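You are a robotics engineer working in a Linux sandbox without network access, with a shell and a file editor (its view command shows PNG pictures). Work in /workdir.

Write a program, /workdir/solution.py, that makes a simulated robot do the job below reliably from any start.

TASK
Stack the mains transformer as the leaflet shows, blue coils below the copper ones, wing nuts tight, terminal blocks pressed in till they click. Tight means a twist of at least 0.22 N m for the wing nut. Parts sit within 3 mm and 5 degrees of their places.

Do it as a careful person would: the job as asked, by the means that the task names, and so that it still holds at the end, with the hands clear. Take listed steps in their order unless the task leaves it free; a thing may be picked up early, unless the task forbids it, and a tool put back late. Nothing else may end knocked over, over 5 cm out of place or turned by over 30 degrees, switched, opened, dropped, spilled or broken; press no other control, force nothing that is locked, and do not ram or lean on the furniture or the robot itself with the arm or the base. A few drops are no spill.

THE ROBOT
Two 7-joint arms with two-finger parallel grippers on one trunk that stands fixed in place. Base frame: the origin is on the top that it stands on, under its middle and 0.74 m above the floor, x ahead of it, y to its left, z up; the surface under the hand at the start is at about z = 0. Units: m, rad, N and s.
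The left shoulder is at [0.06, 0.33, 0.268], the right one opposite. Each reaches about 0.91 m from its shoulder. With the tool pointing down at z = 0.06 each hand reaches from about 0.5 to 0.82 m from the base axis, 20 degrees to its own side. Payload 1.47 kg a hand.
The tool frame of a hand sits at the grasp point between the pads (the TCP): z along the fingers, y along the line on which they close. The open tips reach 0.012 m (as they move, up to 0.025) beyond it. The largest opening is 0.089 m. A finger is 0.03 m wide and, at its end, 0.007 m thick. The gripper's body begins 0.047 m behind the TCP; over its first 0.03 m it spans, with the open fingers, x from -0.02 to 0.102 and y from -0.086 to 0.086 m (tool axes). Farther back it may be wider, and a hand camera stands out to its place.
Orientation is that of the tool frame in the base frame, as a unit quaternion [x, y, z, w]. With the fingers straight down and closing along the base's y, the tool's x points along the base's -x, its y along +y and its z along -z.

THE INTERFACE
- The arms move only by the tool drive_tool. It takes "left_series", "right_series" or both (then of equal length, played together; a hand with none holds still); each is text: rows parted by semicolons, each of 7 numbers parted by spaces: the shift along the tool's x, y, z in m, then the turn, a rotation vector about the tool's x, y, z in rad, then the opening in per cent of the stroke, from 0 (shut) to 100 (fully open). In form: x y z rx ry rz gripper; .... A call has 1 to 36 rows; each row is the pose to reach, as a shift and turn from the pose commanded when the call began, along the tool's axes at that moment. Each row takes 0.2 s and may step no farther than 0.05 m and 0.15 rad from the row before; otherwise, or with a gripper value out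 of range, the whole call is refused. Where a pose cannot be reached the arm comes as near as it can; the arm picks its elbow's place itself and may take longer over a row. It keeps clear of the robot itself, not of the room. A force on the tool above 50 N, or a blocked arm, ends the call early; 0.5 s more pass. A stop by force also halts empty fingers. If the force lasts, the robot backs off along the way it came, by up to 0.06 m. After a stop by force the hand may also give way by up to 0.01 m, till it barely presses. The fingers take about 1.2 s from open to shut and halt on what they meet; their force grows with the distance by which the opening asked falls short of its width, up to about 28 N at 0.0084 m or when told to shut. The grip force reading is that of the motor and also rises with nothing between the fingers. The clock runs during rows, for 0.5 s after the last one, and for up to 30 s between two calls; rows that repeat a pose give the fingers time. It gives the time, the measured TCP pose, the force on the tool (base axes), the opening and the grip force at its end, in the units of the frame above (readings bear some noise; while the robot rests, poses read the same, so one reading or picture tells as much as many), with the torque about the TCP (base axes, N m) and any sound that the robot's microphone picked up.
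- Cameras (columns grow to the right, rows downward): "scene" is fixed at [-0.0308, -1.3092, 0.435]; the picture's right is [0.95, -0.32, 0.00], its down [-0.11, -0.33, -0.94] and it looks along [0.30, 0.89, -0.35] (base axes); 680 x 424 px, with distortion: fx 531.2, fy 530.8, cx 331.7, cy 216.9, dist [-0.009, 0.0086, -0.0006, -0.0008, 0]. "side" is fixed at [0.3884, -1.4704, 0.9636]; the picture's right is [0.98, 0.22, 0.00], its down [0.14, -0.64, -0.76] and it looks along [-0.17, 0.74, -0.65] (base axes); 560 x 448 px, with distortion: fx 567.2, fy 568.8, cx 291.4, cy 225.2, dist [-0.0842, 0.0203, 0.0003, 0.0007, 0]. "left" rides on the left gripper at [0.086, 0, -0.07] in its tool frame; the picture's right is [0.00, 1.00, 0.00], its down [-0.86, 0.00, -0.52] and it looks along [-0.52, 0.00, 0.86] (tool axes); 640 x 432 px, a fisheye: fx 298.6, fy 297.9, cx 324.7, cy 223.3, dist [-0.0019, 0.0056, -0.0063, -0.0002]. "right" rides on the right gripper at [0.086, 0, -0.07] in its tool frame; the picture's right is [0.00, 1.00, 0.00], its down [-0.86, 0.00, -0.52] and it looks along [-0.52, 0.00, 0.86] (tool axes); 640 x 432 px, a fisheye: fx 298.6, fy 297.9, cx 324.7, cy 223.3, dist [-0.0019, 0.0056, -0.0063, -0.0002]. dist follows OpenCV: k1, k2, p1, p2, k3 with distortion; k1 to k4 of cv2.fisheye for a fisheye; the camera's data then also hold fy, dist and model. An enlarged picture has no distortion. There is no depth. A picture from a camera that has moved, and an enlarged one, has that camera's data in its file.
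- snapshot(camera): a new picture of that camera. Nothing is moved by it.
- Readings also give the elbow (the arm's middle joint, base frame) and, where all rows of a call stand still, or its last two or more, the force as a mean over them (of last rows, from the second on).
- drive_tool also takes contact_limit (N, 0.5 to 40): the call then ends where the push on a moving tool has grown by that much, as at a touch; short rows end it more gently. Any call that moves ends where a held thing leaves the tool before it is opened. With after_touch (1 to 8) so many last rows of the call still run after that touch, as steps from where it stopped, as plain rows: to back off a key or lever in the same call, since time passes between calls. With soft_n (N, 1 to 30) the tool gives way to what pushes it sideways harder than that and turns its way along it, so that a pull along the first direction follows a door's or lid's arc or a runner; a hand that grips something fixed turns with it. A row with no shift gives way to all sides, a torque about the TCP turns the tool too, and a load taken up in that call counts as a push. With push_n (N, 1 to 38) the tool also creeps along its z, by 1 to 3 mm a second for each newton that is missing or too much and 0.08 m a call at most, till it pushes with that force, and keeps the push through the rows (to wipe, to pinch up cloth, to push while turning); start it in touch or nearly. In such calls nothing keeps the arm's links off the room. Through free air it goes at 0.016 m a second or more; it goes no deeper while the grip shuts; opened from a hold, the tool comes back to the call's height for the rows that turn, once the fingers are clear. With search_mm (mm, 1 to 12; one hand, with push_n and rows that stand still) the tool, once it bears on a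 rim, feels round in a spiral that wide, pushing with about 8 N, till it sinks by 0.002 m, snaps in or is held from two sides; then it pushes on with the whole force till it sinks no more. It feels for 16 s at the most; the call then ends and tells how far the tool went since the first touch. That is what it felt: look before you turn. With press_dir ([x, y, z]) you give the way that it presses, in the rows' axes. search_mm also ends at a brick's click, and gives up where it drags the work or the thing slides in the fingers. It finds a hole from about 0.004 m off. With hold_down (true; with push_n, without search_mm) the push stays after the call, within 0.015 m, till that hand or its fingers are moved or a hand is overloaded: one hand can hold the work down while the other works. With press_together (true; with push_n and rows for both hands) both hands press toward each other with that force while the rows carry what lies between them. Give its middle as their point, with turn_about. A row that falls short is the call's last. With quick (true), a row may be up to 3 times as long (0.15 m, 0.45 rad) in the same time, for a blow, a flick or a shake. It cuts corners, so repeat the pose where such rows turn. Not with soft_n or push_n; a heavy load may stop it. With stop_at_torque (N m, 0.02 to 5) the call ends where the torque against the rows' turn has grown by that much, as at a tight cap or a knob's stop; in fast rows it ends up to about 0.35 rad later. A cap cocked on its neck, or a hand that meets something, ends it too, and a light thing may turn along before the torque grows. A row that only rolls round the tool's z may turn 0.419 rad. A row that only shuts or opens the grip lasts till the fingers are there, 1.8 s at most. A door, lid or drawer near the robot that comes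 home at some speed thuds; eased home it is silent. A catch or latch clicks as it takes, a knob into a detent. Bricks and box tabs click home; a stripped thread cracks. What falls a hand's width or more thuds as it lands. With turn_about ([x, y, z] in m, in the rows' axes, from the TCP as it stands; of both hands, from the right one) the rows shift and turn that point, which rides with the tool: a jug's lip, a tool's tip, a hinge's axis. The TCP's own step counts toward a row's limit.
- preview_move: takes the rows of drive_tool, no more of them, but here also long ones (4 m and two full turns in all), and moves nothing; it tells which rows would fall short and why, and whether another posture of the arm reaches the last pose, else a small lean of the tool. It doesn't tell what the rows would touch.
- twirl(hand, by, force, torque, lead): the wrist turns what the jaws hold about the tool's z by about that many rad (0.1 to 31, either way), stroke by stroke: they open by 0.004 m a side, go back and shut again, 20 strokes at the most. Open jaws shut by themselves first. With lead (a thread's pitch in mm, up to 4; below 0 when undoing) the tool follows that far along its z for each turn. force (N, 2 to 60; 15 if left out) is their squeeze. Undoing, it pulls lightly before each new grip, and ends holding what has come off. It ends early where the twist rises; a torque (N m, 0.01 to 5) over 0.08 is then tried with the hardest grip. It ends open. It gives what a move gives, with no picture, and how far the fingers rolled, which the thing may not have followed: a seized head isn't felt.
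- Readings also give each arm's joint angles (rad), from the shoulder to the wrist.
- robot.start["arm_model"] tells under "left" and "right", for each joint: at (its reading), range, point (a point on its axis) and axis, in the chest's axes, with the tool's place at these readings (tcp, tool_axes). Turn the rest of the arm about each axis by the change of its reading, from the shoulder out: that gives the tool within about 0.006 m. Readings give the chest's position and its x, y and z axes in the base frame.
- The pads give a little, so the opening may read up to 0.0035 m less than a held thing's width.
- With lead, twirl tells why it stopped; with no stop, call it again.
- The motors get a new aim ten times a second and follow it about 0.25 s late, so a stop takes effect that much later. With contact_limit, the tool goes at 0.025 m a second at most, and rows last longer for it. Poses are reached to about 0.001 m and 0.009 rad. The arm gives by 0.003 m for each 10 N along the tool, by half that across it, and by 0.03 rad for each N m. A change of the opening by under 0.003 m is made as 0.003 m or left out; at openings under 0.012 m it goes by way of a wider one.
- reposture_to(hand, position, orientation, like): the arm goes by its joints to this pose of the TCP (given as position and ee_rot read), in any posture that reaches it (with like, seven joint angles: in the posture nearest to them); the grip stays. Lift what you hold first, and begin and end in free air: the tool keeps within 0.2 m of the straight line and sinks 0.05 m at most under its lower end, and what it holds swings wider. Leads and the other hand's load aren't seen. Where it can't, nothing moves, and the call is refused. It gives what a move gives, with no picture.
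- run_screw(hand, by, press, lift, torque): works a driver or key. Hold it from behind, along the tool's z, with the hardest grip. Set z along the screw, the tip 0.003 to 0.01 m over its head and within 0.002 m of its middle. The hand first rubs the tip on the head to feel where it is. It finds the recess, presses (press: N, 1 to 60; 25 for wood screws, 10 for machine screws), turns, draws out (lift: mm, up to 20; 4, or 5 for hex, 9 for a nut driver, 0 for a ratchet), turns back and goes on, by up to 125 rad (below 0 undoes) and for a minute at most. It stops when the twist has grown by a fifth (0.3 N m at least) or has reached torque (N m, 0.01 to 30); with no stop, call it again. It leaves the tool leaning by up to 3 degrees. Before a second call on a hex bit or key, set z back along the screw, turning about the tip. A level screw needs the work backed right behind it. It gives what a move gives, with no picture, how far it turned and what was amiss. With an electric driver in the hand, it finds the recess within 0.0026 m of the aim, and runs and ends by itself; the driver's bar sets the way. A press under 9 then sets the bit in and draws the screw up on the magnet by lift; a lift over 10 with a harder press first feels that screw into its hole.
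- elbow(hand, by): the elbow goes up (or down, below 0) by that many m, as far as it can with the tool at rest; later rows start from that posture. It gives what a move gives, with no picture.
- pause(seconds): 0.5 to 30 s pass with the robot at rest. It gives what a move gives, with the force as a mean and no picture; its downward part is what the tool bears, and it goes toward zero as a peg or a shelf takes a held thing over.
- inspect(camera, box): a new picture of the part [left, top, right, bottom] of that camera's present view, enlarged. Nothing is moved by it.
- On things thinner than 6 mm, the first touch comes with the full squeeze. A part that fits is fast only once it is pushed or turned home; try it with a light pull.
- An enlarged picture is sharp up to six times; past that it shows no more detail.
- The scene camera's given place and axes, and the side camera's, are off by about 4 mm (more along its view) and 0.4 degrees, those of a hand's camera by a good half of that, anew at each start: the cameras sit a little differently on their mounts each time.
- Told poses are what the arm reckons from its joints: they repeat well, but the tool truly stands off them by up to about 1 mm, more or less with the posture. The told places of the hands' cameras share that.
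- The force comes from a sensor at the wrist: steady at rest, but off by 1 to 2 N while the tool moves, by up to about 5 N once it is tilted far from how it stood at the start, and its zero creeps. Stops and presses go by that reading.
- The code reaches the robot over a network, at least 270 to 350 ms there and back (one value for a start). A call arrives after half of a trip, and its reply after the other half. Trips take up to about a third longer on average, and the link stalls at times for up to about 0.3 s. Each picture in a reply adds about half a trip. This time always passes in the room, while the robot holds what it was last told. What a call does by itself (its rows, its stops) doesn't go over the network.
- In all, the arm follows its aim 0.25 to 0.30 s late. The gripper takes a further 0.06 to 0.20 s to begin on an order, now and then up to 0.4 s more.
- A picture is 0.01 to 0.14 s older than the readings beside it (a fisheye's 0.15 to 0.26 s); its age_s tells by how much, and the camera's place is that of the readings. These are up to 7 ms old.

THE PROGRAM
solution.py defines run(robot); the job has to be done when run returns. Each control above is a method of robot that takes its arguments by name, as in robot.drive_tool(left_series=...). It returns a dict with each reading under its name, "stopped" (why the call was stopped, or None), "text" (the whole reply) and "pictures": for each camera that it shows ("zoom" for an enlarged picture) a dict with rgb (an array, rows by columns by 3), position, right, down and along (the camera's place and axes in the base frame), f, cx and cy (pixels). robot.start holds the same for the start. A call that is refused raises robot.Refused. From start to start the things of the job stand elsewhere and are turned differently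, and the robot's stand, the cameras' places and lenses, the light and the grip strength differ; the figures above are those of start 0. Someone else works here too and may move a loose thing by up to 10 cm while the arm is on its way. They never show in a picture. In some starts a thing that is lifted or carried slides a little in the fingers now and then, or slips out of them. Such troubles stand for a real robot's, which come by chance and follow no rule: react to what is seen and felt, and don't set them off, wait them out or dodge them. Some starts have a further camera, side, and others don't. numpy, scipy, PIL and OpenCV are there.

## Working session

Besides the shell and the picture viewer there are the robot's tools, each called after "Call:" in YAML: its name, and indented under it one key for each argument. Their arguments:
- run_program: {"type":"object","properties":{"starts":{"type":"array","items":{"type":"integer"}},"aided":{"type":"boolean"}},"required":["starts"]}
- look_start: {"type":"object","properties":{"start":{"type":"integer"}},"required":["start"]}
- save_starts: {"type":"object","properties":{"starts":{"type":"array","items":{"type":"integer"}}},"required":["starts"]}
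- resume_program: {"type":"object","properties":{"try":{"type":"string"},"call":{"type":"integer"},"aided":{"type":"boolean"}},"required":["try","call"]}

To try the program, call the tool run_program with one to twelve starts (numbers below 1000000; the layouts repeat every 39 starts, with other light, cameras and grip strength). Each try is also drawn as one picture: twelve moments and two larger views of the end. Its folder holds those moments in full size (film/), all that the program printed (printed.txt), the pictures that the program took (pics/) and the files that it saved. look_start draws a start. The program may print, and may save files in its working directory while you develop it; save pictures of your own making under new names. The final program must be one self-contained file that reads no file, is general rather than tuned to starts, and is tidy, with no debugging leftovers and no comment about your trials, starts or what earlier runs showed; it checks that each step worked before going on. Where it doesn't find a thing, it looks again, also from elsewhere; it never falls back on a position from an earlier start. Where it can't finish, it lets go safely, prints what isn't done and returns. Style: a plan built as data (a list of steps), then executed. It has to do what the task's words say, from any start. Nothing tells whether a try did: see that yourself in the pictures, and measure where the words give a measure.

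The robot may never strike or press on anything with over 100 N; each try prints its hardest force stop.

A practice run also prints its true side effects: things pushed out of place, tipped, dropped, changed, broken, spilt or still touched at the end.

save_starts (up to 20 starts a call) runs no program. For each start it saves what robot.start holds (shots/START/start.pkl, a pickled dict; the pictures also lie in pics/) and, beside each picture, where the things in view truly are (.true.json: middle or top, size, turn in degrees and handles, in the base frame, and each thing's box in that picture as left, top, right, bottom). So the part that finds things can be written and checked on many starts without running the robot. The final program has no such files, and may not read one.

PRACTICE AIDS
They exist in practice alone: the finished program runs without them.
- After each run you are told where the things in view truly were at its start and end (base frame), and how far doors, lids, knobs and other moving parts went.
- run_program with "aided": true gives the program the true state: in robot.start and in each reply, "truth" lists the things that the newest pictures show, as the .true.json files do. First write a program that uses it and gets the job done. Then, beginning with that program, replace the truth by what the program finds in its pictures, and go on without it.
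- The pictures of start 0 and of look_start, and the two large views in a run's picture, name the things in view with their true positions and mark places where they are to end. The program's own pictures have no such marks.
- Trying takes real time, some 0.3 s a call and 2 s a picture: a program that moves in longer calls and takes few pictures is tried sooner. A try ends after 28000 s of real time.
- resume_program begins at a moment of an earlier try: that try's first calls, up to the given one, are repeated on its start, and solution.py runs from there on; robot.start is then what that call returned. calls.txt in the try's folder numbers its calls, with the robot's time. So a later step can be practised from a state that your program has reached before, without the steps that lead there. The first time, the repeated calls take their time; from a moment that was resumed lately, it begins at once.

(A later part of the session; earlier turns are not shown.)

Call:
run_program:
  starts: [93,94,95,96,137,99,140,103,104,105,106,68]

```text
start 93: the program ran to its end; ended at 2535 s after 1109 calls; force stops 0; side effects: none; picture: runs/053_start93/film.png
truly, at the start (base frame, m): transformer core middle [0.334, -0.077, 0.075], turned 81.0 degrees; iron yoke middle [0.436, 0.222, 0.012], turned 134.0 degrees; clamp bar middle [0.196, -0.095, 0.016], turned -64.0 degrees; fibre spacer middle [0.249, 0.189, 0.02], turned -82.0 degrees; primary coil middle [0.386, 0.34, 0.014], turned -34.0 degrees; fibre spacer middle [0.26, 0.105, 0.02], turned -82.0 degrees; secondary coil middle [0.464, -0.374, 0.014], turned 158.0 degrees; stud sleeve middle [0.385, -0.24, 0.057], turned -90.0 degrees; steel washer middle [0.255, -0.24, 0.02], turned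 -90.0 degrees; fibre spacer middle [0.332, 0.2, 0.02], turned -82.0 degrees; primary coil middle [0.159, 0.117, 0.014], turned -171.0 degrees; fibre spacer middle [0.344, 0.117, 0.02], turned -82.0 degrees; secondary coil middle [0.476, -0.466, 0.014], turned 170.0 degrees; stud sleeve middle [0.385, -0.36, 0.057], turned -90.0 degrees; steel washer middle [0.255, -0.36, 0.02], turned -90.0 degrees; wing nut middle [0.201, -0.383, 0.008], turned 47.0 degrees
truly, at the end (base frame, m): transformer core middle [0.334, -0.077, 0.075], turned 81.0 degrees; iron yoke middle [0.335, -0.078, 0.115], turned 80.0 degrees; clamp bar middle [0.334, -0.078, 0.131], turned -100.0 degrees; fibre spacer middle [0.328, -0.114, 0.071], turned -99.0 degrees; primary coil middle [0.328, -0.115, 0.054], turned -99.0 degrees; fibre spacer middle [0.328, -0.114, 0.037], turned -99.0 degrees; secondary coil middle [0.341, -0.039, 0.088], turned -99.0 degrees; stud sleeve middle [0.348, 0.003, 0.081], turned -58.0 degrees; steel washer middle [0.348, 0.002, 0.137], turned -145.0 degrees; fibre spacer middle [0.341, -0.039, 0.071], turned -99.0 degrees; primary coil middle [0.341, -0.039, 0.054], turned 171.0 degrees; fibre spacer middle [0.341, -0.039, 0.037], turned -99.0 degrees; secondary coil middle [0.329, -0.114, 0.088], turned -99.0 degrees; stud sleeve middle [0.321, -0.157, 0.081], turned -55.0 degrees; steel washer middle [0.322, -0.157, 0.137], turned -47.0 degrees; wing nut middle [0.322, -0.157, 0.149], turned -113.0 degrees
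the nut lies a little differently; trying again
the nut slipped from the fingers; looking for it
the nut lies a little differently; trying again
the nut is not seen in the fingers; trying again
the nut is not seen in the fingers; trying again
the left arm finds no way there; trying again
the terminal lies a little differently; trying again
the terminal lies a little differently; trying again
the terminal slipped from the fingers; looking for it
the terminal lies a little differently; trying again
the terminal lies a little differently; trying again

start 94: the program ran to its end; ended at 2257 s after 1008 calls; force stops 0; side effects: none; picture: runs/053_start94/film.png
truly, at the start (base frame, m): transformer core middle [0.317, 0.047, 0.075], turned -91.0 degrees; iron yoke middle [0.439, 0.192, 0.012], turned 45.0 degrees; clamp bar middle [0.209, 0.067, 0.016], turned -97.0 degrees; fibre spacer middle [0.203, 0.324, 0.02], turned -101.0 degrees; primary coil middle [0.279, 0.422, 0.014], turned 47.0 degrees; fibre spacer middle [0.187, 0.241, 0.02], turned -101.0 degrees; secondary coil middle [0.038, -0.108, 0.014], turned 36.0 degrees; stud sleeve middle [0.394, -0.112, 0.057], turned -90.0 degrees; steel washer middle [0.264, -0.111, 0.02], turned -90.0 degrees; fibre spacer middle [0.285, 0.308, 0.02], turned -101.0 degrees; primary coil middle [0.53, 0.314, 0.014], turned -47.0 degrees; fibre spacer middle [0.27, 0.225, 0.02], turned -101.0 degrees; secondary coil middle [0.445, -0.394, 0.014], turned -26.0 degrees; stud sleeve middle [0.393, -0.232, 0.057], turned -90.0 degrees; steel washer middle [0.263, -0.231, 0.02], turned -90.0 degrees; wing nut middle [0.203, -0.321, 0.008], turned 83.0 degrees
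truly, at the end (base frame, m): transformer core middle [0.317, 0.047, 0.075], turned -91.0 degrees; iron yoke middle [0.318, 0.048, 0.115], turned 88.0 degrees; clamp bar middle [0.318, 0.047, 0.131], turned -91.0 degrees; fibre spacer middle [0.317, 0.009, 0.071], turned -91.0 degrees; primary coil middle [0.317, 0.009, 0.054], turned 179.0 degrees; fibre spacer middle [0.317, 0.009, 0.037], turned -91.0 degrees; secondary coil middle [0.318, 0.085, 0.088], turned -1.0 degrees; stud sleeve middle [0.319, 0.128, 0.081], turned -60.0 degrees; steel washer middle [0.319, 0.129, 0.137], turned -134.0 degrees; fibre spacer middle [0.318, 0.085, 0.071], turned -91.0 degrees; primary coil middle [0.318, 0.085, 0.054], turned -91.0 degrees; fibre spacer middle [0.319, 0.086, 0.037], turned -91.0 degrees; secondary coil middle [0.317, 0.01, 0.088], turned 89.0 degrees; stud sleeve middle [0.316, -0.034, 0.081], turned -89.0 degrees; steel washer middle [0.316, -0.033, 0.137], turned -151.0 degrees; wing nut middle [0.316, -0.034, 0.149], turned -133.0 degrees
the right arm finds no way there; trying again
the left arm finds no way there; trying again
the left arm finds no way there; trying again
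the left arm finds no way there; trying again
the left arm finds no way there; trying again
the terminal lies a little differently; trying again

start 95: the program ran to its end; ended at 2452 s after 1093 calls; force stops 0; side effects: none; picture: runs/053_start95/film.png
truly, at the start (base frame, m): transformer core middle [0.313, -0.021, 0.075], turned -91.0 degrees; iron yoke middle [0.321, 0.355, 0.012], turned 109.0 degrees; clamp bar middle [0.217, 0.005, 0.016], turned -89.0 degrees; fibre spacer middle [0.231, 0.237, 0.02], turned -83.0 degrees; primary coil middle [0.097, 0.228, 0.014], turned -64.0 degrees; fibre spacer middle [0.241, 0.154, 0.02], turned -83.0 degrees; secondary coil middle [0.167, -0.279, 0.014], turned -35.0 degrees; stud sleeve middle [0.385, -0.172, 0.057], turned -89.0 degrees; steel washer middle [0.255, -0.175, 0.02], turned -89.0 degrees; fibre spacer middle [0.314, 0.248, 0.02], turned -83.0 degrees; primary coil middle [0.234, 0.446, 0.014], turned -13.0 degrees; fibre spacer middle [0.325, 0.164, 0.02], turned -83.0 degrees; secondary coil middle [0.205, -0.423, 0.014], turned -174.0 degrees; stud sleeve middle [0.388, -0.292, 0.057], turned -89.0 degrees; steel washer middle [0.258, -0.295, 0.02], turned -89.0 degrees; wing nut middle [0.419, -0.425, 0.008], turned -68.0 degrees
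truly, at the end (base frame, m): transformer core middle [0.313, -0.021, 0.075], turned -91.0 degrees; iron yoke middle [0.313, -0.022, 0.115], turned 89.0 degrees; clamp bar middle [0.312, -0.021, 0.131], turned -91.0 degrees; fibre spacer middle [0.312, -0.059, 0.071], turned -91.0 degrees; primary coil middle [0.314, 0.017, 0.054], turned 179.0 degrees; fibre spacer middle [0.312, -0.059, 0.037], turned 89.0 degrees; secondary coil middle [0.313, 0.017, 0.088], turned -1.0 degrees; stud sleeve middle [0.315, 0.059, 0.081], turned -72.0 degrees; steel washer middle [0.315, 0.06, 0.137], turned -135.0 degrees; fibre spacer middle [0.314, 0.016, 0.071], turned -91.0 degrees; primary coil middle [0.312, -0.06, 0.054], turned -1.0 degrees; fibre spacer middle [0.314, 0.017, 0.037], turned -92.0 degrees; secondary coil middle [0.312, -0.06, 0.088], turned -91.0 degrees; stud sleeve middle [0.311, -0.103, 0.081], turned -45.0 degrees; steel washer middle [0.311, -0.103, 0.137], turned -151.0 degrees; wing nut middle [0.311, -0.102, 0.149], turned -174.0 degrees
the right arm finds no way there; trying again
the right arm finds no way there; trying again
the right arm finds no way there; trying again
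the right arm finds no way there; trying again
the right arm finds no way there; trying again
the left arm finds no way there; trying again
the fingers did not close on the copper coil; trying again
the copper coil is not where it was; looking for it
the terminal lies a little differently; trying again
the terminal lies a little differently; trying again

start 96: the program ran to its end; ended at 2429 s after 1060 calls; force stops 0; side effects: none; picture: runs/053_start96/film.png
truly, at the start (base frame, m): transformer core middle [0.323, -0.128, 0.075], turned 86.0 degrees; iron yoke middle [0.351, 0.184, 0.012], turned 3.0 degrees; clamp bar middle [0.198, -0.128, 0.016], turned -74.0 degrees; fibre spacer middle [0.298, 0.113, 0.02], turned -94.0 degrees; primary coil middle [0.199, 0.185, 0.014], turned 139.0 degrees; fibre spacer middle [0.293, 0.029, 0.02], turned -94.0 degrees; secondary coil middle [0.594, -0.386, 0.014], turned -102.0 degrees; stud sleeve middle [0.4, -0.341, 0.057], turned -91.0 degrees; steel washer middle [0.27, -0.34, 0.02], turned -91.0 degrees; fibre spacer middle [0.382, 0.107, 0.02], turned -94.0 degrees; primary coil middle [0.196, 0.286, 0.014], turned 122.0 degrees; fibre spacer middle [0.376, 0.024, 0.02], turned -94.0 degrees; secondary coil middle [0.347, -0.545, 0.014], turned 17.0 degrees; stud sleeve middle [0.398, -0.461, 0.057], turned -91.0 degrees; steel washer middle [0.268, -0.46, 0.02], turned -91.0 degrees; wing nut middle [0.38, -0.399, 0.018], turned -66.0 degrees
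truly, at the end (base frame, m): transformer core middle [0.323, -0.128, 0.075], turned 86.0 degrees; iron yoke middle [0.323, -0.129, 0.115], turned -94.0 degrees; clamp bar middle [0.323, -0.128, 0.131], turned -94.0 degrees; fibre spacer middle [0.326, -0.09, 0.071], turned -94.0 degrees; primary coil middle [0.326, -0.09, 0.054], turned 176.0 degrees; fibre spacer middle [0.326, -0.09, 0.037], turned -94.0 degrees; secondary coil middle [0.326, -0.09, 0.088], turned 86.0 degrees; stud sleeve middle [0.329, -0.048, 0.081], turned -49.0 degrees; steel washer middle [0.33, -0.047, 0.137], turned -117.0 degrees; fibre spacer middle [0.32, -0.166, 0.071], turned 176.0 degrees; primary coil middle [0.32, -0.165, 0.054], turned 176.0 degrees; fibre spacer middle [0.32, -0.166, 0.037], turned 176.0 degrees; secondary coil middle [0.32, -0.166, 0.088], turned 176.0 degrees; stud sleeve middle [0.317, -0.209, 0.081], turned -45.0 degrees; steel washer middle [0.316, -0.208, 0.137], turned -64.0 degrees; wing nut middle [0.329, -0.047, 0.149], turned -72.0 degrees
the yoke slipped from the fingers; looking for it
the nut lies a little differently; trying again
the nut slipped from the fingers; looking for it
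the nut slipped from the fingers; looking for it
the terminal lies a little differently; trying again
the terminal lies a little differently; trying again
the terminal slipped from the fingers; looking for it

start 137: the program ran to its end; ended at 2132 s after 974 calls; force stops 0; side effects: none; picture: runs/053_start137/film.png
truly, at the start (base frame, m): transformer core middle [0.321, -0.059, 0.075], turned -99.0 degrees; iron yoke middle [0.359, 0.239, 0.012], turned -100.0 degrees; clamp bar middle [0.177, -0.036, 0.016], turned -70.0 degrees; fibre spacer middle [0.208, 0.202, 0.02], turned -90.0 degrees; primary coil middle [0.127, 0.129, 0.014], turned 94.0 degrees; fibre spacer middle [0.208, 0.118, 0.02], turned -90.0 degrees; secondary coil middle [0.338, -0.465, 0.014], turned -93.0 degrees; stud sleeve middle [0.305, -0.215, 0.057], turned -88.0 degrees; steel washer middle [0.175, -0.221, 0.02], turned -88.0 degrees; fibre spacer middle [0.292, 0.202, 0.02], turned -90.0 degrees; primary coil middle [0.223, 0.28, 0.014], turned -109.0 degrees; fibre spacer middle [0.292, 0.118, 0.02], turned -90.0 degrees; secondary coil middle [-0.004, -0.163, 0.014], turned 146.0 degrees; stud sleeve middle [0.31, -0.335, 0.057], turned -88.0 degrees; steel washer middle [0.18, -0.341, 0.02], turned -88.0 degrees; wing nut middle [0.253, -0.365, 0.018], turned -80.0 degrees
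truly, at the end (base frame, m): transformer core middle [0.32, -0.059, 0.075], turned -99.0 degrees; iron yoke middle [0.32, -0.059, 0.115], turned -99.0 degrees; clamp bar middle [0.32, -0.06, 0.131], turned -99.0 degrees; fibre spacer middle [0.314, -0.096, 0.071], turned -99.0 degrees; primary coil middle [0.327, -0.021, 0.054], turned 171.0 degrees; fibre spacer middle [0.314, -0.097, 0.037], turned 81.0 degrees; secondary coil middle [0.315, -0.097, 0.088], turned -9.0 degrees; stud sleeve middle [0.333, 0.021, 0.081], turned -80.0 degrees; steel washer middle [0.334, 0.02, 0.137], turned -108.0 degrees; fibre spacer middle [0.327, -0.021, 0.071], turned -9.0 degrees; primary coil middle [0.315, -0.097, 0.054], turned 81.0 degrees; fibre spacer middle [0.326, -0.021, 0.037], turned -99.0 degrees; secondary coil middle [0.326, -0.022, 0.088], turned -8.0 degrees; stud sleeve middle [0.307, -0.14, 0.081], turned -52.0 degrees; steel washer middle [0.308, -0.14, 0.137], turned -57.0 degrees; wing nut middle [0.333, 0.021, 0.149], turned -93.0 degrees
the yoke slipped from the fingers; looking for it
the left arm fell short; trying again
the nut lies a little differently; trying again
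the terminal lies a little differently; trying again
the terminal slipped from the fingers; looking for it
the terminal lies a little differently; trying again
the terminal lies a little differently; trying again

start 99: the program ran to its end; ended at 2348 s after 1055 calls; force stops 0; side effects: none; picture: runs/053_start99/film.png
truly, at the start (base frame, m): transformer core middle [0.319, 0.046, 0.075], turned -89.0 degrees; iron yoke middle [0.425, 0.004, 0.012], turned 93.0 degrees; clamp bar middle [0.187, 0.108, 0.016], turned -71.0 degrees; fibre spacer middle [0.377, 0.288, 0.02], turned -94.0 degrees; primary coil middle [0.251, 0.262, 0.014], turned -78.0 degrees; fibre spacer middle [0.371, 0.204, 0.02], turned -94.0 degrees; secondary coil middle [0.11, -0.125, 0.014], turned 79.0 degrees; stud sleeve middle [0.387, -0.113, 0.057], turned -92.0 degrees; steel washer middle [0.257, -0.109, 0.02], turned -92.0 degrees; fibre spacer middle [0.461, 0.282, 0.02], turned -94.0 degrees; primary coil middle [0.439, 0.43, 0.014], turned 38.0 degrees; fibre spacer middle [0.455, 0.198, 0.02], turned -94.0 degrees; secondary coil middle [0.468, -0.161, 0.014], turned 119.0 degrees; stud sleeve middle [0.383, -0.233, 0.057], turned -92.0 degrees; steel washer middle [0.253, -0.229, 0.02], turned -92.0 degrees; wing nut middle [0.189, -0.346, 0.008], turned -18.0 degrees
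truly, at the end (base frame, m): transformer core middle [0.319, 0.046, 0.075], turned -89.0 degrees; iron yoke middle [0.319, 0.046, 0.115], turned 91.0 degrees; clamp bar middle [0.32, 0.046, 0.131], turned -89.0 degrees; fibre spacer middle [0.319, 0.084, 0.071], turned -179.0 degrees; primary coil middle [0.319, 0.084, 0.054], turned -89.0 degrees; fibre spacer middle [0.319, 0.084, 0.037], turned -88.0 degrees; secondary coil middle [0.32, 0.008, 0.088], turned 1.0 degrees; stud sleeve middle [0.317, 0.127, 0.081], turned -59.0 degrees; steel washer middle [0.317, 0.127, 0.137], turned -110.0 degrees; fibre spacer middle [0.32, 0.008, 0.071], turned -88.0 degrees; primary coil middle [0.32, 0.008, 0.054], turned -89.0 degrees; fibre spacer middle [0.321, 0.008, 0.037], turned -88.0 degrees; secondary coil middle [0.318, 0.084, 0.088], turned 91.0 degrees; stud sleeve middle [0.321, -0.035, 0.081], turned -88.0 degrees; steel washer middle [0.321, -0.035, 0.137], turned -133.0 degrees; wing nut middle [0.321, -0.035, 0.149], turned 172.0 degrees
the copper coil is not where it was; looking for it
the nut lies a little differently; trying again
the right arm finds no way there; trying again
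the right arm finds no way there; trying again
the right arm finds no way there; trying again
the left arm finds no way there; trying again
the nut lies a little differently; trying again
the left arm finds no way there; trying again
the left arm finds no way there; trying again
the terminal lies a little differently; trying again
the terminal lies a little differently; trying again

start 140: the program ran to its end; ended at 2477 s after 1147 calls; force stops 0; side effects: none; picture: runs/053_start140/film.png
truly, at the start (base frame, m): transformer core middle [0.273, 0.012, 0.075], turned -85.0 degrees; iron yoke middle [0.225, 0.362, 0.012], turned -178.0 degrees; clamp bar middle [0.151, -0.016, 0.016], turned -95.0 degrees; fibre spacer middle [0.169, 0.293, 0.02], turned -87.0 degrees; primary coil middle [0.052, 0.203, 0.014], turned -16.0 degrees; fibre spacer middle [0.173, 0.209, 0.02], turned -87.0 degrees; secondary coil middle [-0.035, -0.202, 0.014], turned -115.0 degrees; stud sleeve middle [0.335, -0.19, 0.057], turned -90.0 degrees; steel washer middle [0.205, -0.19, 0.02], turned -90.0 degrees; fibre spacer middle [0.253, 0.298, 0.02], turned -87.0 degrees; primary coil middle [0.391, 0.197, 0.014], turned 129.0 degrees; fibre spacer middle [0.257, 0.214, 0.02], turned -87.0 degrees; secondary coil middle [0.287, -0.398, 0.014], turned -14.0 degrees; stud sleeve middle [0.335, -0.31, 0.057], turned -90.0 degrees; steel washer middle [0.205, -0.31, 0.02], turned -90.0 degrees; wing nut middle [0.277, -0.493, 0.008], turned -177.0 degrees
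truly, at the end (base frame, m): transformer core middle [0.272, 0.012, 0.075], turned -85.0 degrees; iron yoke middle [0.272, 0.013, 0.115], turned 95.0 degrees; clamp bar middle [0.272, 0.012, 0.131], turned -86.0 degrees; fibre spacer middle [0.276, -0.026, 0.071], turned -85.0 degrees; primary coil middle [0.276, -0.025, 0.054], turned -176.0 degrees; fibre spacer middle [0.276, -0.025, 0.037], turned -85.0 degrees; secondary coil middle [0.27, 0.05, 0.088], turned 94.0 degrees; stud sleeve middle [0.267, 0.093, 0.081], turned -53.0 degrees; steel washer middle [0.266, 0.093, 0.137], turned -146.0 degrees; fibre spacer middle [0.27, 0.051, 0.071], turned -85.0 degrees; primary coil middle [0.27, 0.051, 0.054], turned -175.0 degrees; fibre spacer middle [0.27, 0.05, 0.037], turned -85.0 degrees; secondary coil middle [0.276, -0.025, 0.088], turned 95.0 degrees; stud sleeve middle [0.279, -0.069, 0.081], turned -40.0 degrees; steel washer middle [0.279, -0.069, 0.137], turned -164.0 degrees; wing nut middle [0.279, -0.068, 0.149], turned -6.0 degrees
the right arm finds no way there; trying again
the right arm finds no way there; trying again
the left arm finds no way there; trying again
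the fingers did not close on the copper coil; trying again
the copper coil is not where it was; looking for it
the terminal lies a little differently; trying again

start 103: the program ran to its end; ended at 2379 s after 1057 calls; force stops 0; side effects: none; picture: runs/053_start103/film.png
truly, at the start (base frame, m): transformer core middle [0.339, -0.059, 0.075], turned -97.0 degrees; iron yoke middle [0.158, 0.193, 0.012], turned -99.0 degrees; clamp bar middle [0.216, -0.037, 0.016], turned -86.0 degrees; fibre spacer middle [0.337, 0.2, 0.02], turned -99.0 degrees; primary coil middle [0.224, 0.315, 0.014], turned -62.0 degrees; fibre spacer middle [0.324, 0.117, 0.02], turned -99.0 degrees; secondary coil middle [0.422, -0.48, 0.014], turned 16.0 degrees; stud sleeve middle [0.313, -0.241, 0.057], turned -94.0 degrees; steel washer middle [0.183, -0.232, 0.02], turned -94.0 degrees; fibre spacer middle [0.42, 0.186, 0.02], turned -99.0 degrees; primary coil middle [0.335, 0.332, 0.014], turned 31.0 degrees; fibre spacer middle [0.406, 0.103, 0.02], turned -99.0 degrees; secondary coil middle [0.469, -0.381, 0.014], turned 74.0 degrees; stud sleeve middle [0.305, -0.361, 0.057], turned -94.0 degrees; steel washer middle [0.175, -0.352, 0.02], turned -94.0 degrees; wing nut middle [0.478, -0.013, 0.008], turned 144.0 degrees
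truly, at the end (base frame, m): transformer core middle [0.339, -0.059, 0.075], turned -98.0 degrees; iron yoke middle [0.339, -0.058, 0.115], turned -98.0 degrees; clamp bar middle [0.339, -0.06, 0.131], turned -98.0 degrees; fibre spacer middle [0.344, -0.021, 0.071], turned -98.0 degrees; primary coil middle [0.334, -0.097, 0.054], turned 82.0 degrees; fibre spacer middle [0.344, -0.022, 0.037], turned -98.0 degrees; secondary coil middle [0.334, -0.097, 0.088], turned 82.0 degrees; stud sleeve middle [0.349, 0.02, 0.081], turned -85.0 degrees; steel washer middle [0.35, 0.02, 0.137], turned -121.0 degrees; fibre spacer middle [0.334, -0.097, 0.071], turned 173.0 degrees; primary coil middle [0.344, -0.022, 0.054], turned 82.0 degrees; fibre spacer middle [0.334, -0.097, 0.037], turned 173.0 degrees; secondary coil middle [0.344, -0.022, 0.088], turned 172.0 degrees; stud sleeve middle [0.329, -0.14, 0.081], turned -56.0 degrees; steel washer middle [0.328, -0.139, 0.137], turned -55.0 degrees; wing nut middle [0.35, 0.021, 0.149], turned 15.0 degrees
the left arm finds no way there; trying again
the terminal slipped from the fingers; looking for it
the terminal lies a little differently; trying again
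the terminal slipped from the fingers; looking for it
the terminal lies a little differently; trying again
the terminal lies a little differently; trying again
the terminal lies a little differently; trying again
the terminal lies a little differently; trying again
the terminal lies a little differently; trying again

start 104: the program ran to its end; ended at 1791 s after 856 calls; force stops 0; side effects: none; picture: runs/053_start104/film.png
truly, at the start (base frame, m): transformer core middle [0.344, -0.337, 0.075], turned 87.0 degrees; iron yoke middle [0.452, -0.113, 0.012], turned -114.0 degrees; clamp bar middle [0.23, -0.346, 0.016], turned -108.0 degrees; fibre spacer middle [0.256, -0.054, 0.02], turned -81.0 degrees; primary coil middle [0.126, 0.07, 0.014], turned 128.0 degrees; fibre spacer middle [0.269, -0.137, 0.02], turned -81.0 degrees; secondary coil middle [0.073, -0.483, 0.014], turned 94.0 degrees; stud sleeve middle [0.355, -0.504, 0.057], turned -79.0 degrees; steel washer middle [0.228, -0.529, 0.02], turned -79.0 degrees; fibre spacer middle [0.339, -0.041, 0.02], turned -81.0 degrees; primary coil middle [0.172, -0.072, 0.014], turned -165.0 degrees; fibre spacer middle [0.352, -0.124, 0.02], turned -81.0 degrees; secondary coil middle [0.506, -0.584, 0.014], turned 13.0 degrees; stud sleeve middle [0.378, -0.622, 0.057], turned -79.0 degrees; steel washer middle [0.25, -0.647, 0.02], turned -79.0 degrees; wing nut middle [0.465, -0.416, 0.008], turned -72.0 degrees
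truly, at the end (base frame, m): transformer core middle [0.344, -0.337, 0.075], turned 87.0 degrees; iron yoke middle [0.345, -0.337, 0.115], turned -93.0 degrees; clamp bar middle [0.344, -0.337, 0.131], turned -93.0 degrees; fibre spacer middle [0.343, -0.375, 0.071], turned 87.0 degrees; primary coil middle [0.343, -0.374, 0.054], turned -3.0 degrees; fibre spacer middle [0.343, -0.374, 0.037], turned 87.0 degrees; secondary coil middle [0.347, -0.299, 0.088], turned -3.0 degrees; stud sleeve middle [0.348, -0.256, 0.081], turned -37.0 degrees; steel washer middle [0.349, -0.256, 0.137], turned -64.0 degrees; fibre spacer middle [0.347, -0.3, 0.071], turned -3.0 degrees; primary coil middle [0.347, -0.299, 0.054], turned 177.0 degrees; fibre spacer middle [0.347, -0.299, 0.037], turned -3.0 degrees; secondary coil middle [0.343, -0.376, 0.088], turned 177.0 degrees; stud sleeve middle [0.339, -0.418, 0.081], turned -51.0 degrees; steel washer middle [0.34, -0.418, 0.137], turned -97.0 degrees; wing nut middle [0.349, -0.256, 0.149], turned -104.0 degrees
the left arm finds no way there; trying again
the terminal lies a little differently; trying again
the terminal lies a little differently; trying again

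start 105: the program ran to its end; ended at 2034 s after 921 calls; force stops 0; side effects: none; picture: runs/053_start105/film.png
truly, at the start (base frame, m): transformer core middle [0.325, -0.246, 0.075], turned -93.0 degrees; iron yoke middle [0.404, 0.122, 0.012], turned -124.0 degrees; clamp bar middle [0.206, -0.201, 0.016], turned -100.0 degrees; fibre spacer middle [0.319, 0.006, 0.02], turned -89.0 degrees; primary coil middle [0.155, -0.005, 0.014], turned -79.0 degrees; fibre spacer middle [0.32, -0.078, 0.02], turned -89.0 degrees; secondary coil middle [0.502, -0.688, 0.014], turned -92.0 degrees; stud sleeve middle [0.391, -0.471, 0.057], turned -97.0 degrees; steel washer middle [0.262, -0.454, 0.02], turned -97.0 degrees; fibre spacer middle [0.403, 0.007, 0.02], turned -89.0 degrees; primary coil middle [0.229, 0.117, 0.014], turned -98.0 degrees; fibre spacer middle [0.404, -0.077, 0.02], turned -89.0 degrees; secondary coil middle [0.158, -0.522, 0.014], turned -109.0 degrees; stud sleeve middle [0.375, -0.59, 0.057], turned -97.0 degrees; steel washer middle [0.246, -0.573, 0.02], turned -97.0 degrees; wing nut middle [0.18, -0.367, 0.008], turned 87.0 degrees
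truly, at the end (base frame, m): transformer core middle [0.325, -0.246, 0.075], turned -93.0 degrees; iron yoke middle [0.325, -0.247, 0.115], turned 88.0 degrees; clamp bar middle [0.324, -0.246, 0.131], turned -93.0 degrees; fibre spacer middle [0.327, -0.208, 0.071], turned -92.0 degrees; primary coil middle [0.327, -0.208, 0.054], turned -93.0 degrees; fibre spacer middle [0.326, -0.208, 0.037], turned -93.0 degrees; secondary coil middle [0.324, -0.284, 0.088], turned -3.0 degrees; stud sleeve middle [0.328, -0.166, 0.081], turned -40.0 degrees; steel washer middle [0.329, -0.165, 0.137], turned -40.0 degrees; fibre spacer middle [0.324, -0.285, 0.071], turned 178.0 degrees; primary coil middle [0.324, -0.284, 0.054], turned 88.0 degrees; fibre spacer middle [0.323, -0.284, 0.037], turned -93.0 degrees; secondary coil middle [0.327, -0.208, 0.088], turned 178.0 degrees; stud sleeve middle [0.321, -0.328, 0.081], turned -55.0 degrees; steel washer middle [0.321, -0.327, 0.137], turned -83.0 degrees; wing nut middle [0.321, -0.327, 0.149], turned 140.0 degrees
the fingers met something beside the blue coil; trying again
the blue coil is not where it was; looking for it
the terminal lies a little differently; trying again
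the terminal lies a little differently; trying again

start 106: the program ran to its end; ended at 1884 s after 874 calls; force stops 0; side effects: none; picture: runs/053_start106/film.png
truly, at the start (base frame, m): transformer core middle [0.419, 0.02, 0.075], turned -115.0 degrees; iron yoke middle [0.432, 0.267, 0.012], turned -76.0 degrees; clamp bar middle [0.275, 0.083, 0.016], turned -82.0 degrees; fibre spacer middle [0.214, 0.326, 0.02], turned -98.0 degrees; primary coil middle [0.298, 0.482, 0.014], turned 21.0 degrees; fibre spacer middle [0.203, 0.243, 0.02], turned -98.0 degrees; secondary coil middle [0.229, -0.364, 0.014], turned -138.0 degrees; stud sleeve middle [0.369, -0.141, 0.057], turned -87.0 degrees; steel washer middle [0.239, -0.148, 0.02], turned -87.0 degrees; fibre spacer middle [0.298, 0.315, 0.02], turned -98.0 degrees; primary coil middle [0.532, 0.429, 0.014], turned -36.0 degrees; fibre spacer middle [0.287, 0.232, 0.02], turned -98.0 degrees; secondary coil middle [0.481, -0.327, 0.014], turned 100.0 degrees; stud sleeve middle [0.376, -0.261, 0.057], turned -87.0 degrees; steel washer middle [0.246, -0.268, 0.02], turned -87.0 degrees; wing nut middle [0.461, -0.176, 0.008], turned -143.0 degrees
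truly, at the end (base frame, m): transformer core middle [0.419, 0.02, 0.075], turned -115.0 degrees; iron yoke middle [0.419, 0.02, 0.115], turned -116.0 degrees; clamp bar middle [0.418, 0.02, 0.131], turned -116.0 degrees; fibre spacer middle [0.403, -0.015, 0.071], turned -26.0 degrees; primary coil middle [0.403, -0.014, 0.054], turned -116.0 degrees; fibre spacer middle [0.403, -0.014, 0.037], turned 155.0 degrees; secondary coil middle [0.403, -0.014, 0.088], turned -115.0 degrees; stud sleeve middle [0.453, 0.094, 0.081], turned -64.0 degrees; steel washer middle [0.454, 0.093, 0.137], turned -113.0 degrees; fibre spacer middle [0.435, 0.054, 0.071], turned -115.0 degrees; primary coil middle [0.435, 0.054, 0.054], turned -25.0 degrees; fibre spacer middle [0.435, 0.054, 0.037], turned -115.0 degrees; secondary coil middle [0.435, 0.054, 0.088], turned 154.0 degrees; stud sleeve middle [0.384, -0.054, 0.081], turned -69.0 degrees; steel washer middle [0.384, -0.053, 0.137], turned -142.0 degrees; wing nut middle [0.453, 0.093, 0.149], turned -93.0 degrees
the terminal lies a little differently; trying again

start 68: the program ran to its end; ended at 2128 s after 945 calls; force stops 0; side effects: none; picture: runs/053_start68/film.png
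truly, at the start (base frame, m): transformer core middle [0.399, -0.191, 0.075], turned 81.0 degrees; iron yoke middle [0.447, 0.09, 0.012], turned -21.0 degrees; clamp bar middle [0.283, -0.158, 0.016], turned -109.0 degrees; fibre spacer middle [0.155, 0.1, 0.02], turned -61.0 degrees; primary coil middle [0.242, 0.248, 0.014], turned 37.0 degrees; fibre spacer middle [0.196, 0.027, 0.02], turned -61.0 degrees; secondary coil middle [0.2, -0.36, 0.014], turned -175.0 degrees; stud sleeve middle [0.422, -0.394, 0.057], turned -95.0 degrees; steel washer middle [0.292, -0.382, 0.02], turned -95.0 degrees; fibre spacer middle [0.228, 0.141, 0.02], turned -61.0 degrees; primary coil middle [0.393, 0.191, 0.014], turned 74.0 degrees; fibre spacer middle [0.269, 0.068, 0.02], turned -61.0 degrees; secondary coil middle [0.192, -0.606, 0.014], turned -28.0 degrees; stud sleeve middle [0.41, -0.514, 0.057], turned -95.0 degrees; steel washer middle [0.281, -0.502, 0.02], turned -95.0 degrees; wing nut middle [0.169, -0.264, 0.008], turned -31.0 degrees
truly, at the end (base frame, m): transformer core middle [0.399, -0.191, 0.075], turned 81.0 degrees; iron yoke middle [0.399, -0.191, 0.115], turned -98.0 degrees; clamp bar middle [0.399, -0.191, 0.131], turned -99.0 degrees; fibre spacer middle [0.393, -0.228, 0.071], turned 82.0 degrees; primary coil middle [0.393, -0.229, 0.054], turned -99.0 degrees; fibre spacer middle [0.393, -0.228, 0.037], turned -99.0 degrees; secondary coil middle [0.405, -0.154, 0.088], turned 171.0 degrees; stud sleeve middle [0.412, -0.111, 0.081], turned -43.0 degrees; steel washer middle [0.412, -0.11, 0.137], turned -42.0 degrees; fibre spacer middle [0.405, -0.153, 0.071], turned -9.0 degrees; primary coil middle [0.405, -0.153, 0.054],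 turned 81.0 degrees; fibre spacer middle [0.405, -0.153, 0.037], turned -9.0 degrees; secondary coil middle [0.394, -0.228, 0.088], turned 81.0 degrees; stud sleeve middle [0.386, -0.272, 0.081], turned -60.0 degrees; steel washer middle [0.387, -0.271, 0.137], turned -75.0 degrees; wing nut middle [0.411, -0.111, 0.149], turned 8.0 degrees
the copper coil stops short of its seat; trying again
the terminal lies a little differently; trying again
the terminal slipped from the fingers; looking for it
the terminal lies a little differently; trying again
the terminal lies a little differently; trying again
the terminal lies a little differently; trying again
```

```bash
cd /workdir && cat dev/ends.py && python3 dev/ends.py 053; ls runs/053_start93; ls runs/053_start93/film
```

```text
# ends.py RUN : last frame (cropped round the green terminals' stack) and last zoom of each start
import sys,glob,cv2,numpy as np,re,json
from PIL import Image,ImageDraw
ds=sorted(glob.glob(f'/workdir/runs/{int(sys.argv[1]):03d}_start*'),key=lambda d:int(d.split('start')[1]))
tiles=[]
for d in ds:
    z=max(glob.glob(d+'/pics/*_zoom.png'),key=lambda f:int(f.split('/')[-1].split('_')[0]))
    fs=sorted(glob.glob(d+'/film/*'));a=np.array(Image.open(fs[-1]).convert('RGB')).astype(int);b=np.array(Image.open(fs[0]).convert('RGB')).astype(int)
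    def blue(x): return (x[...,2]>1.7*x[...,0]+10)&(x[...,2]>1.35*x[...,1])
    m=cv2.blur((blue(a)&(abs(a-b).sum(2)>40)).astype(np.float32),(31,13));y,x=np.unravel_index(m.argmax(),m.shape)
    c=Image.fromarray(a.astype(np.uint8)).crop((x-62,y-80,x+62,y+44)).resize((250,250),Image.LANCZOS)
    t=Image.new('RGB',(500,250));t.paste(c,(0,0));t.paste(Image.open(z).convert('RGB').resize((250,250),Image.LANCZOS),(250,0))
    ImageDraw.Draw(t).text((3,3),d.split('_')[-1],fill='yellow');tiles.append(t)
M=Image.new('RGB',(1500,250*((len(tiles)+2)//3)))
for k,t in enumerate(tiles): M.paste(t,(500*(k%3),250*(k//3)))
M.save('/workdir/pics/ends.png')
calls.txt
film
film.png
pics
printed.txt
solution.py
00_0s.png
01_67s.png
02_121s.png
03_238s.png
04_375s.png
05_588s.png
06_899s.png
07_1115s.png
08_1398s.png
09_1731s.png
10_2148s.png
11_2535s.png
```

View /workdir/pics/ends.png

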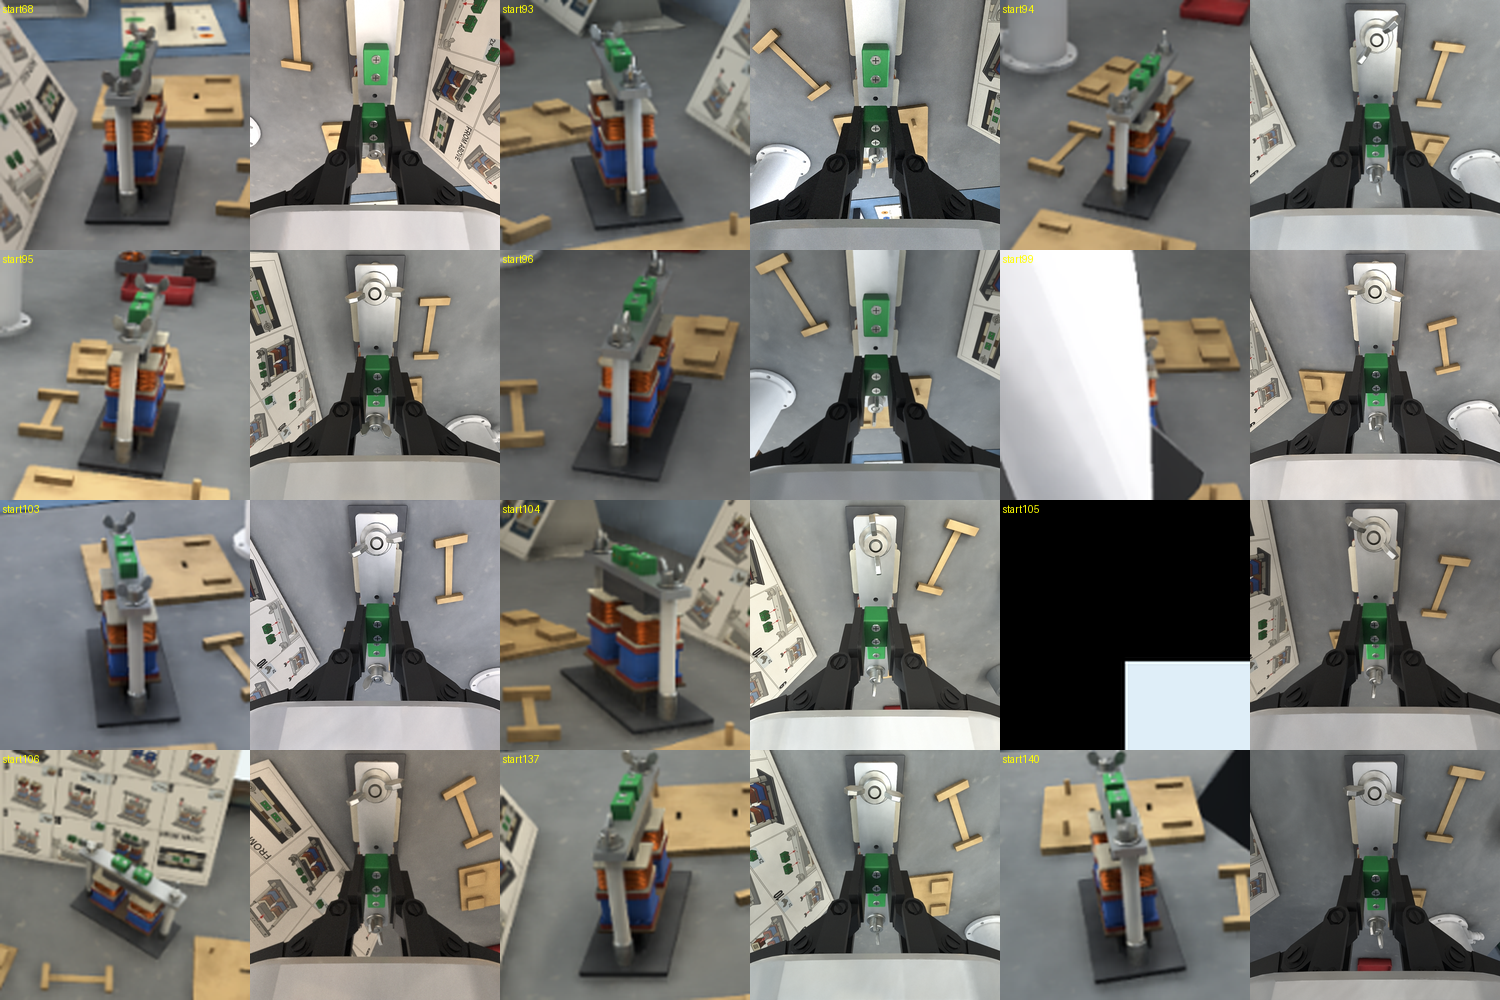

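```bash
cd /workdir && sed -n '/^PLAN/,$p' solution.py | head -330
```

```text
PLAN = [
    ("finding the parts", Worker.find_everything),
    *pair("spacer", LEG, PLATE_TOP, 6, LEG_TOP),
    *pair("blue coil", LEG, PLATE_TOP + 6, 28, LEG_TOP),
    *pair("spacer", LEG, PLATE_TOP + 34, 6, LEG_TOP),
    *pair("copper coil", LEG, PLATE_TOP + 40, 28, LEG_TOP),
    ("yoke", Fit("yoke", 0, LEG_TOP + 12, 0)),
    *pair("sleeve", STUD, COLLAR_TOP, 94, STUD_TOP),
    ("bar", Fit("bar", 0, BAR_TOP - 4, STUD_TOP - BAR_TOP + 8)),
    *pair("washer", STUD, BAR_TOP, 3, STUD_TOP),
    *(("nut", Fit("nut", side * STUD, STUD_TOP + 6.3, 4.2, leans=(LEANS[0], math.radians(76)))) for side in (1, -1)),
    ("tightening the nuts", Worker.retighten),
    *(("terminal", Fit("terminal", side * SOCKET, 4 + 8, 7, Worker.plug, "bar", (0, 0))) for side in (1, -1)),
]


def run(robot):
    worker, done = Worker(robot), 0
    try:
        for _, step in PLAN:
            step(worker)
            done += 1
    except Exception as trouble:      # whatever stops the work, the hands must still let go and come clear
        print(f"Stopped: {trouble}. Not done: {', '.join(name for name, _ in PLAN[done:])}.")
    worker.withdraw()
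```

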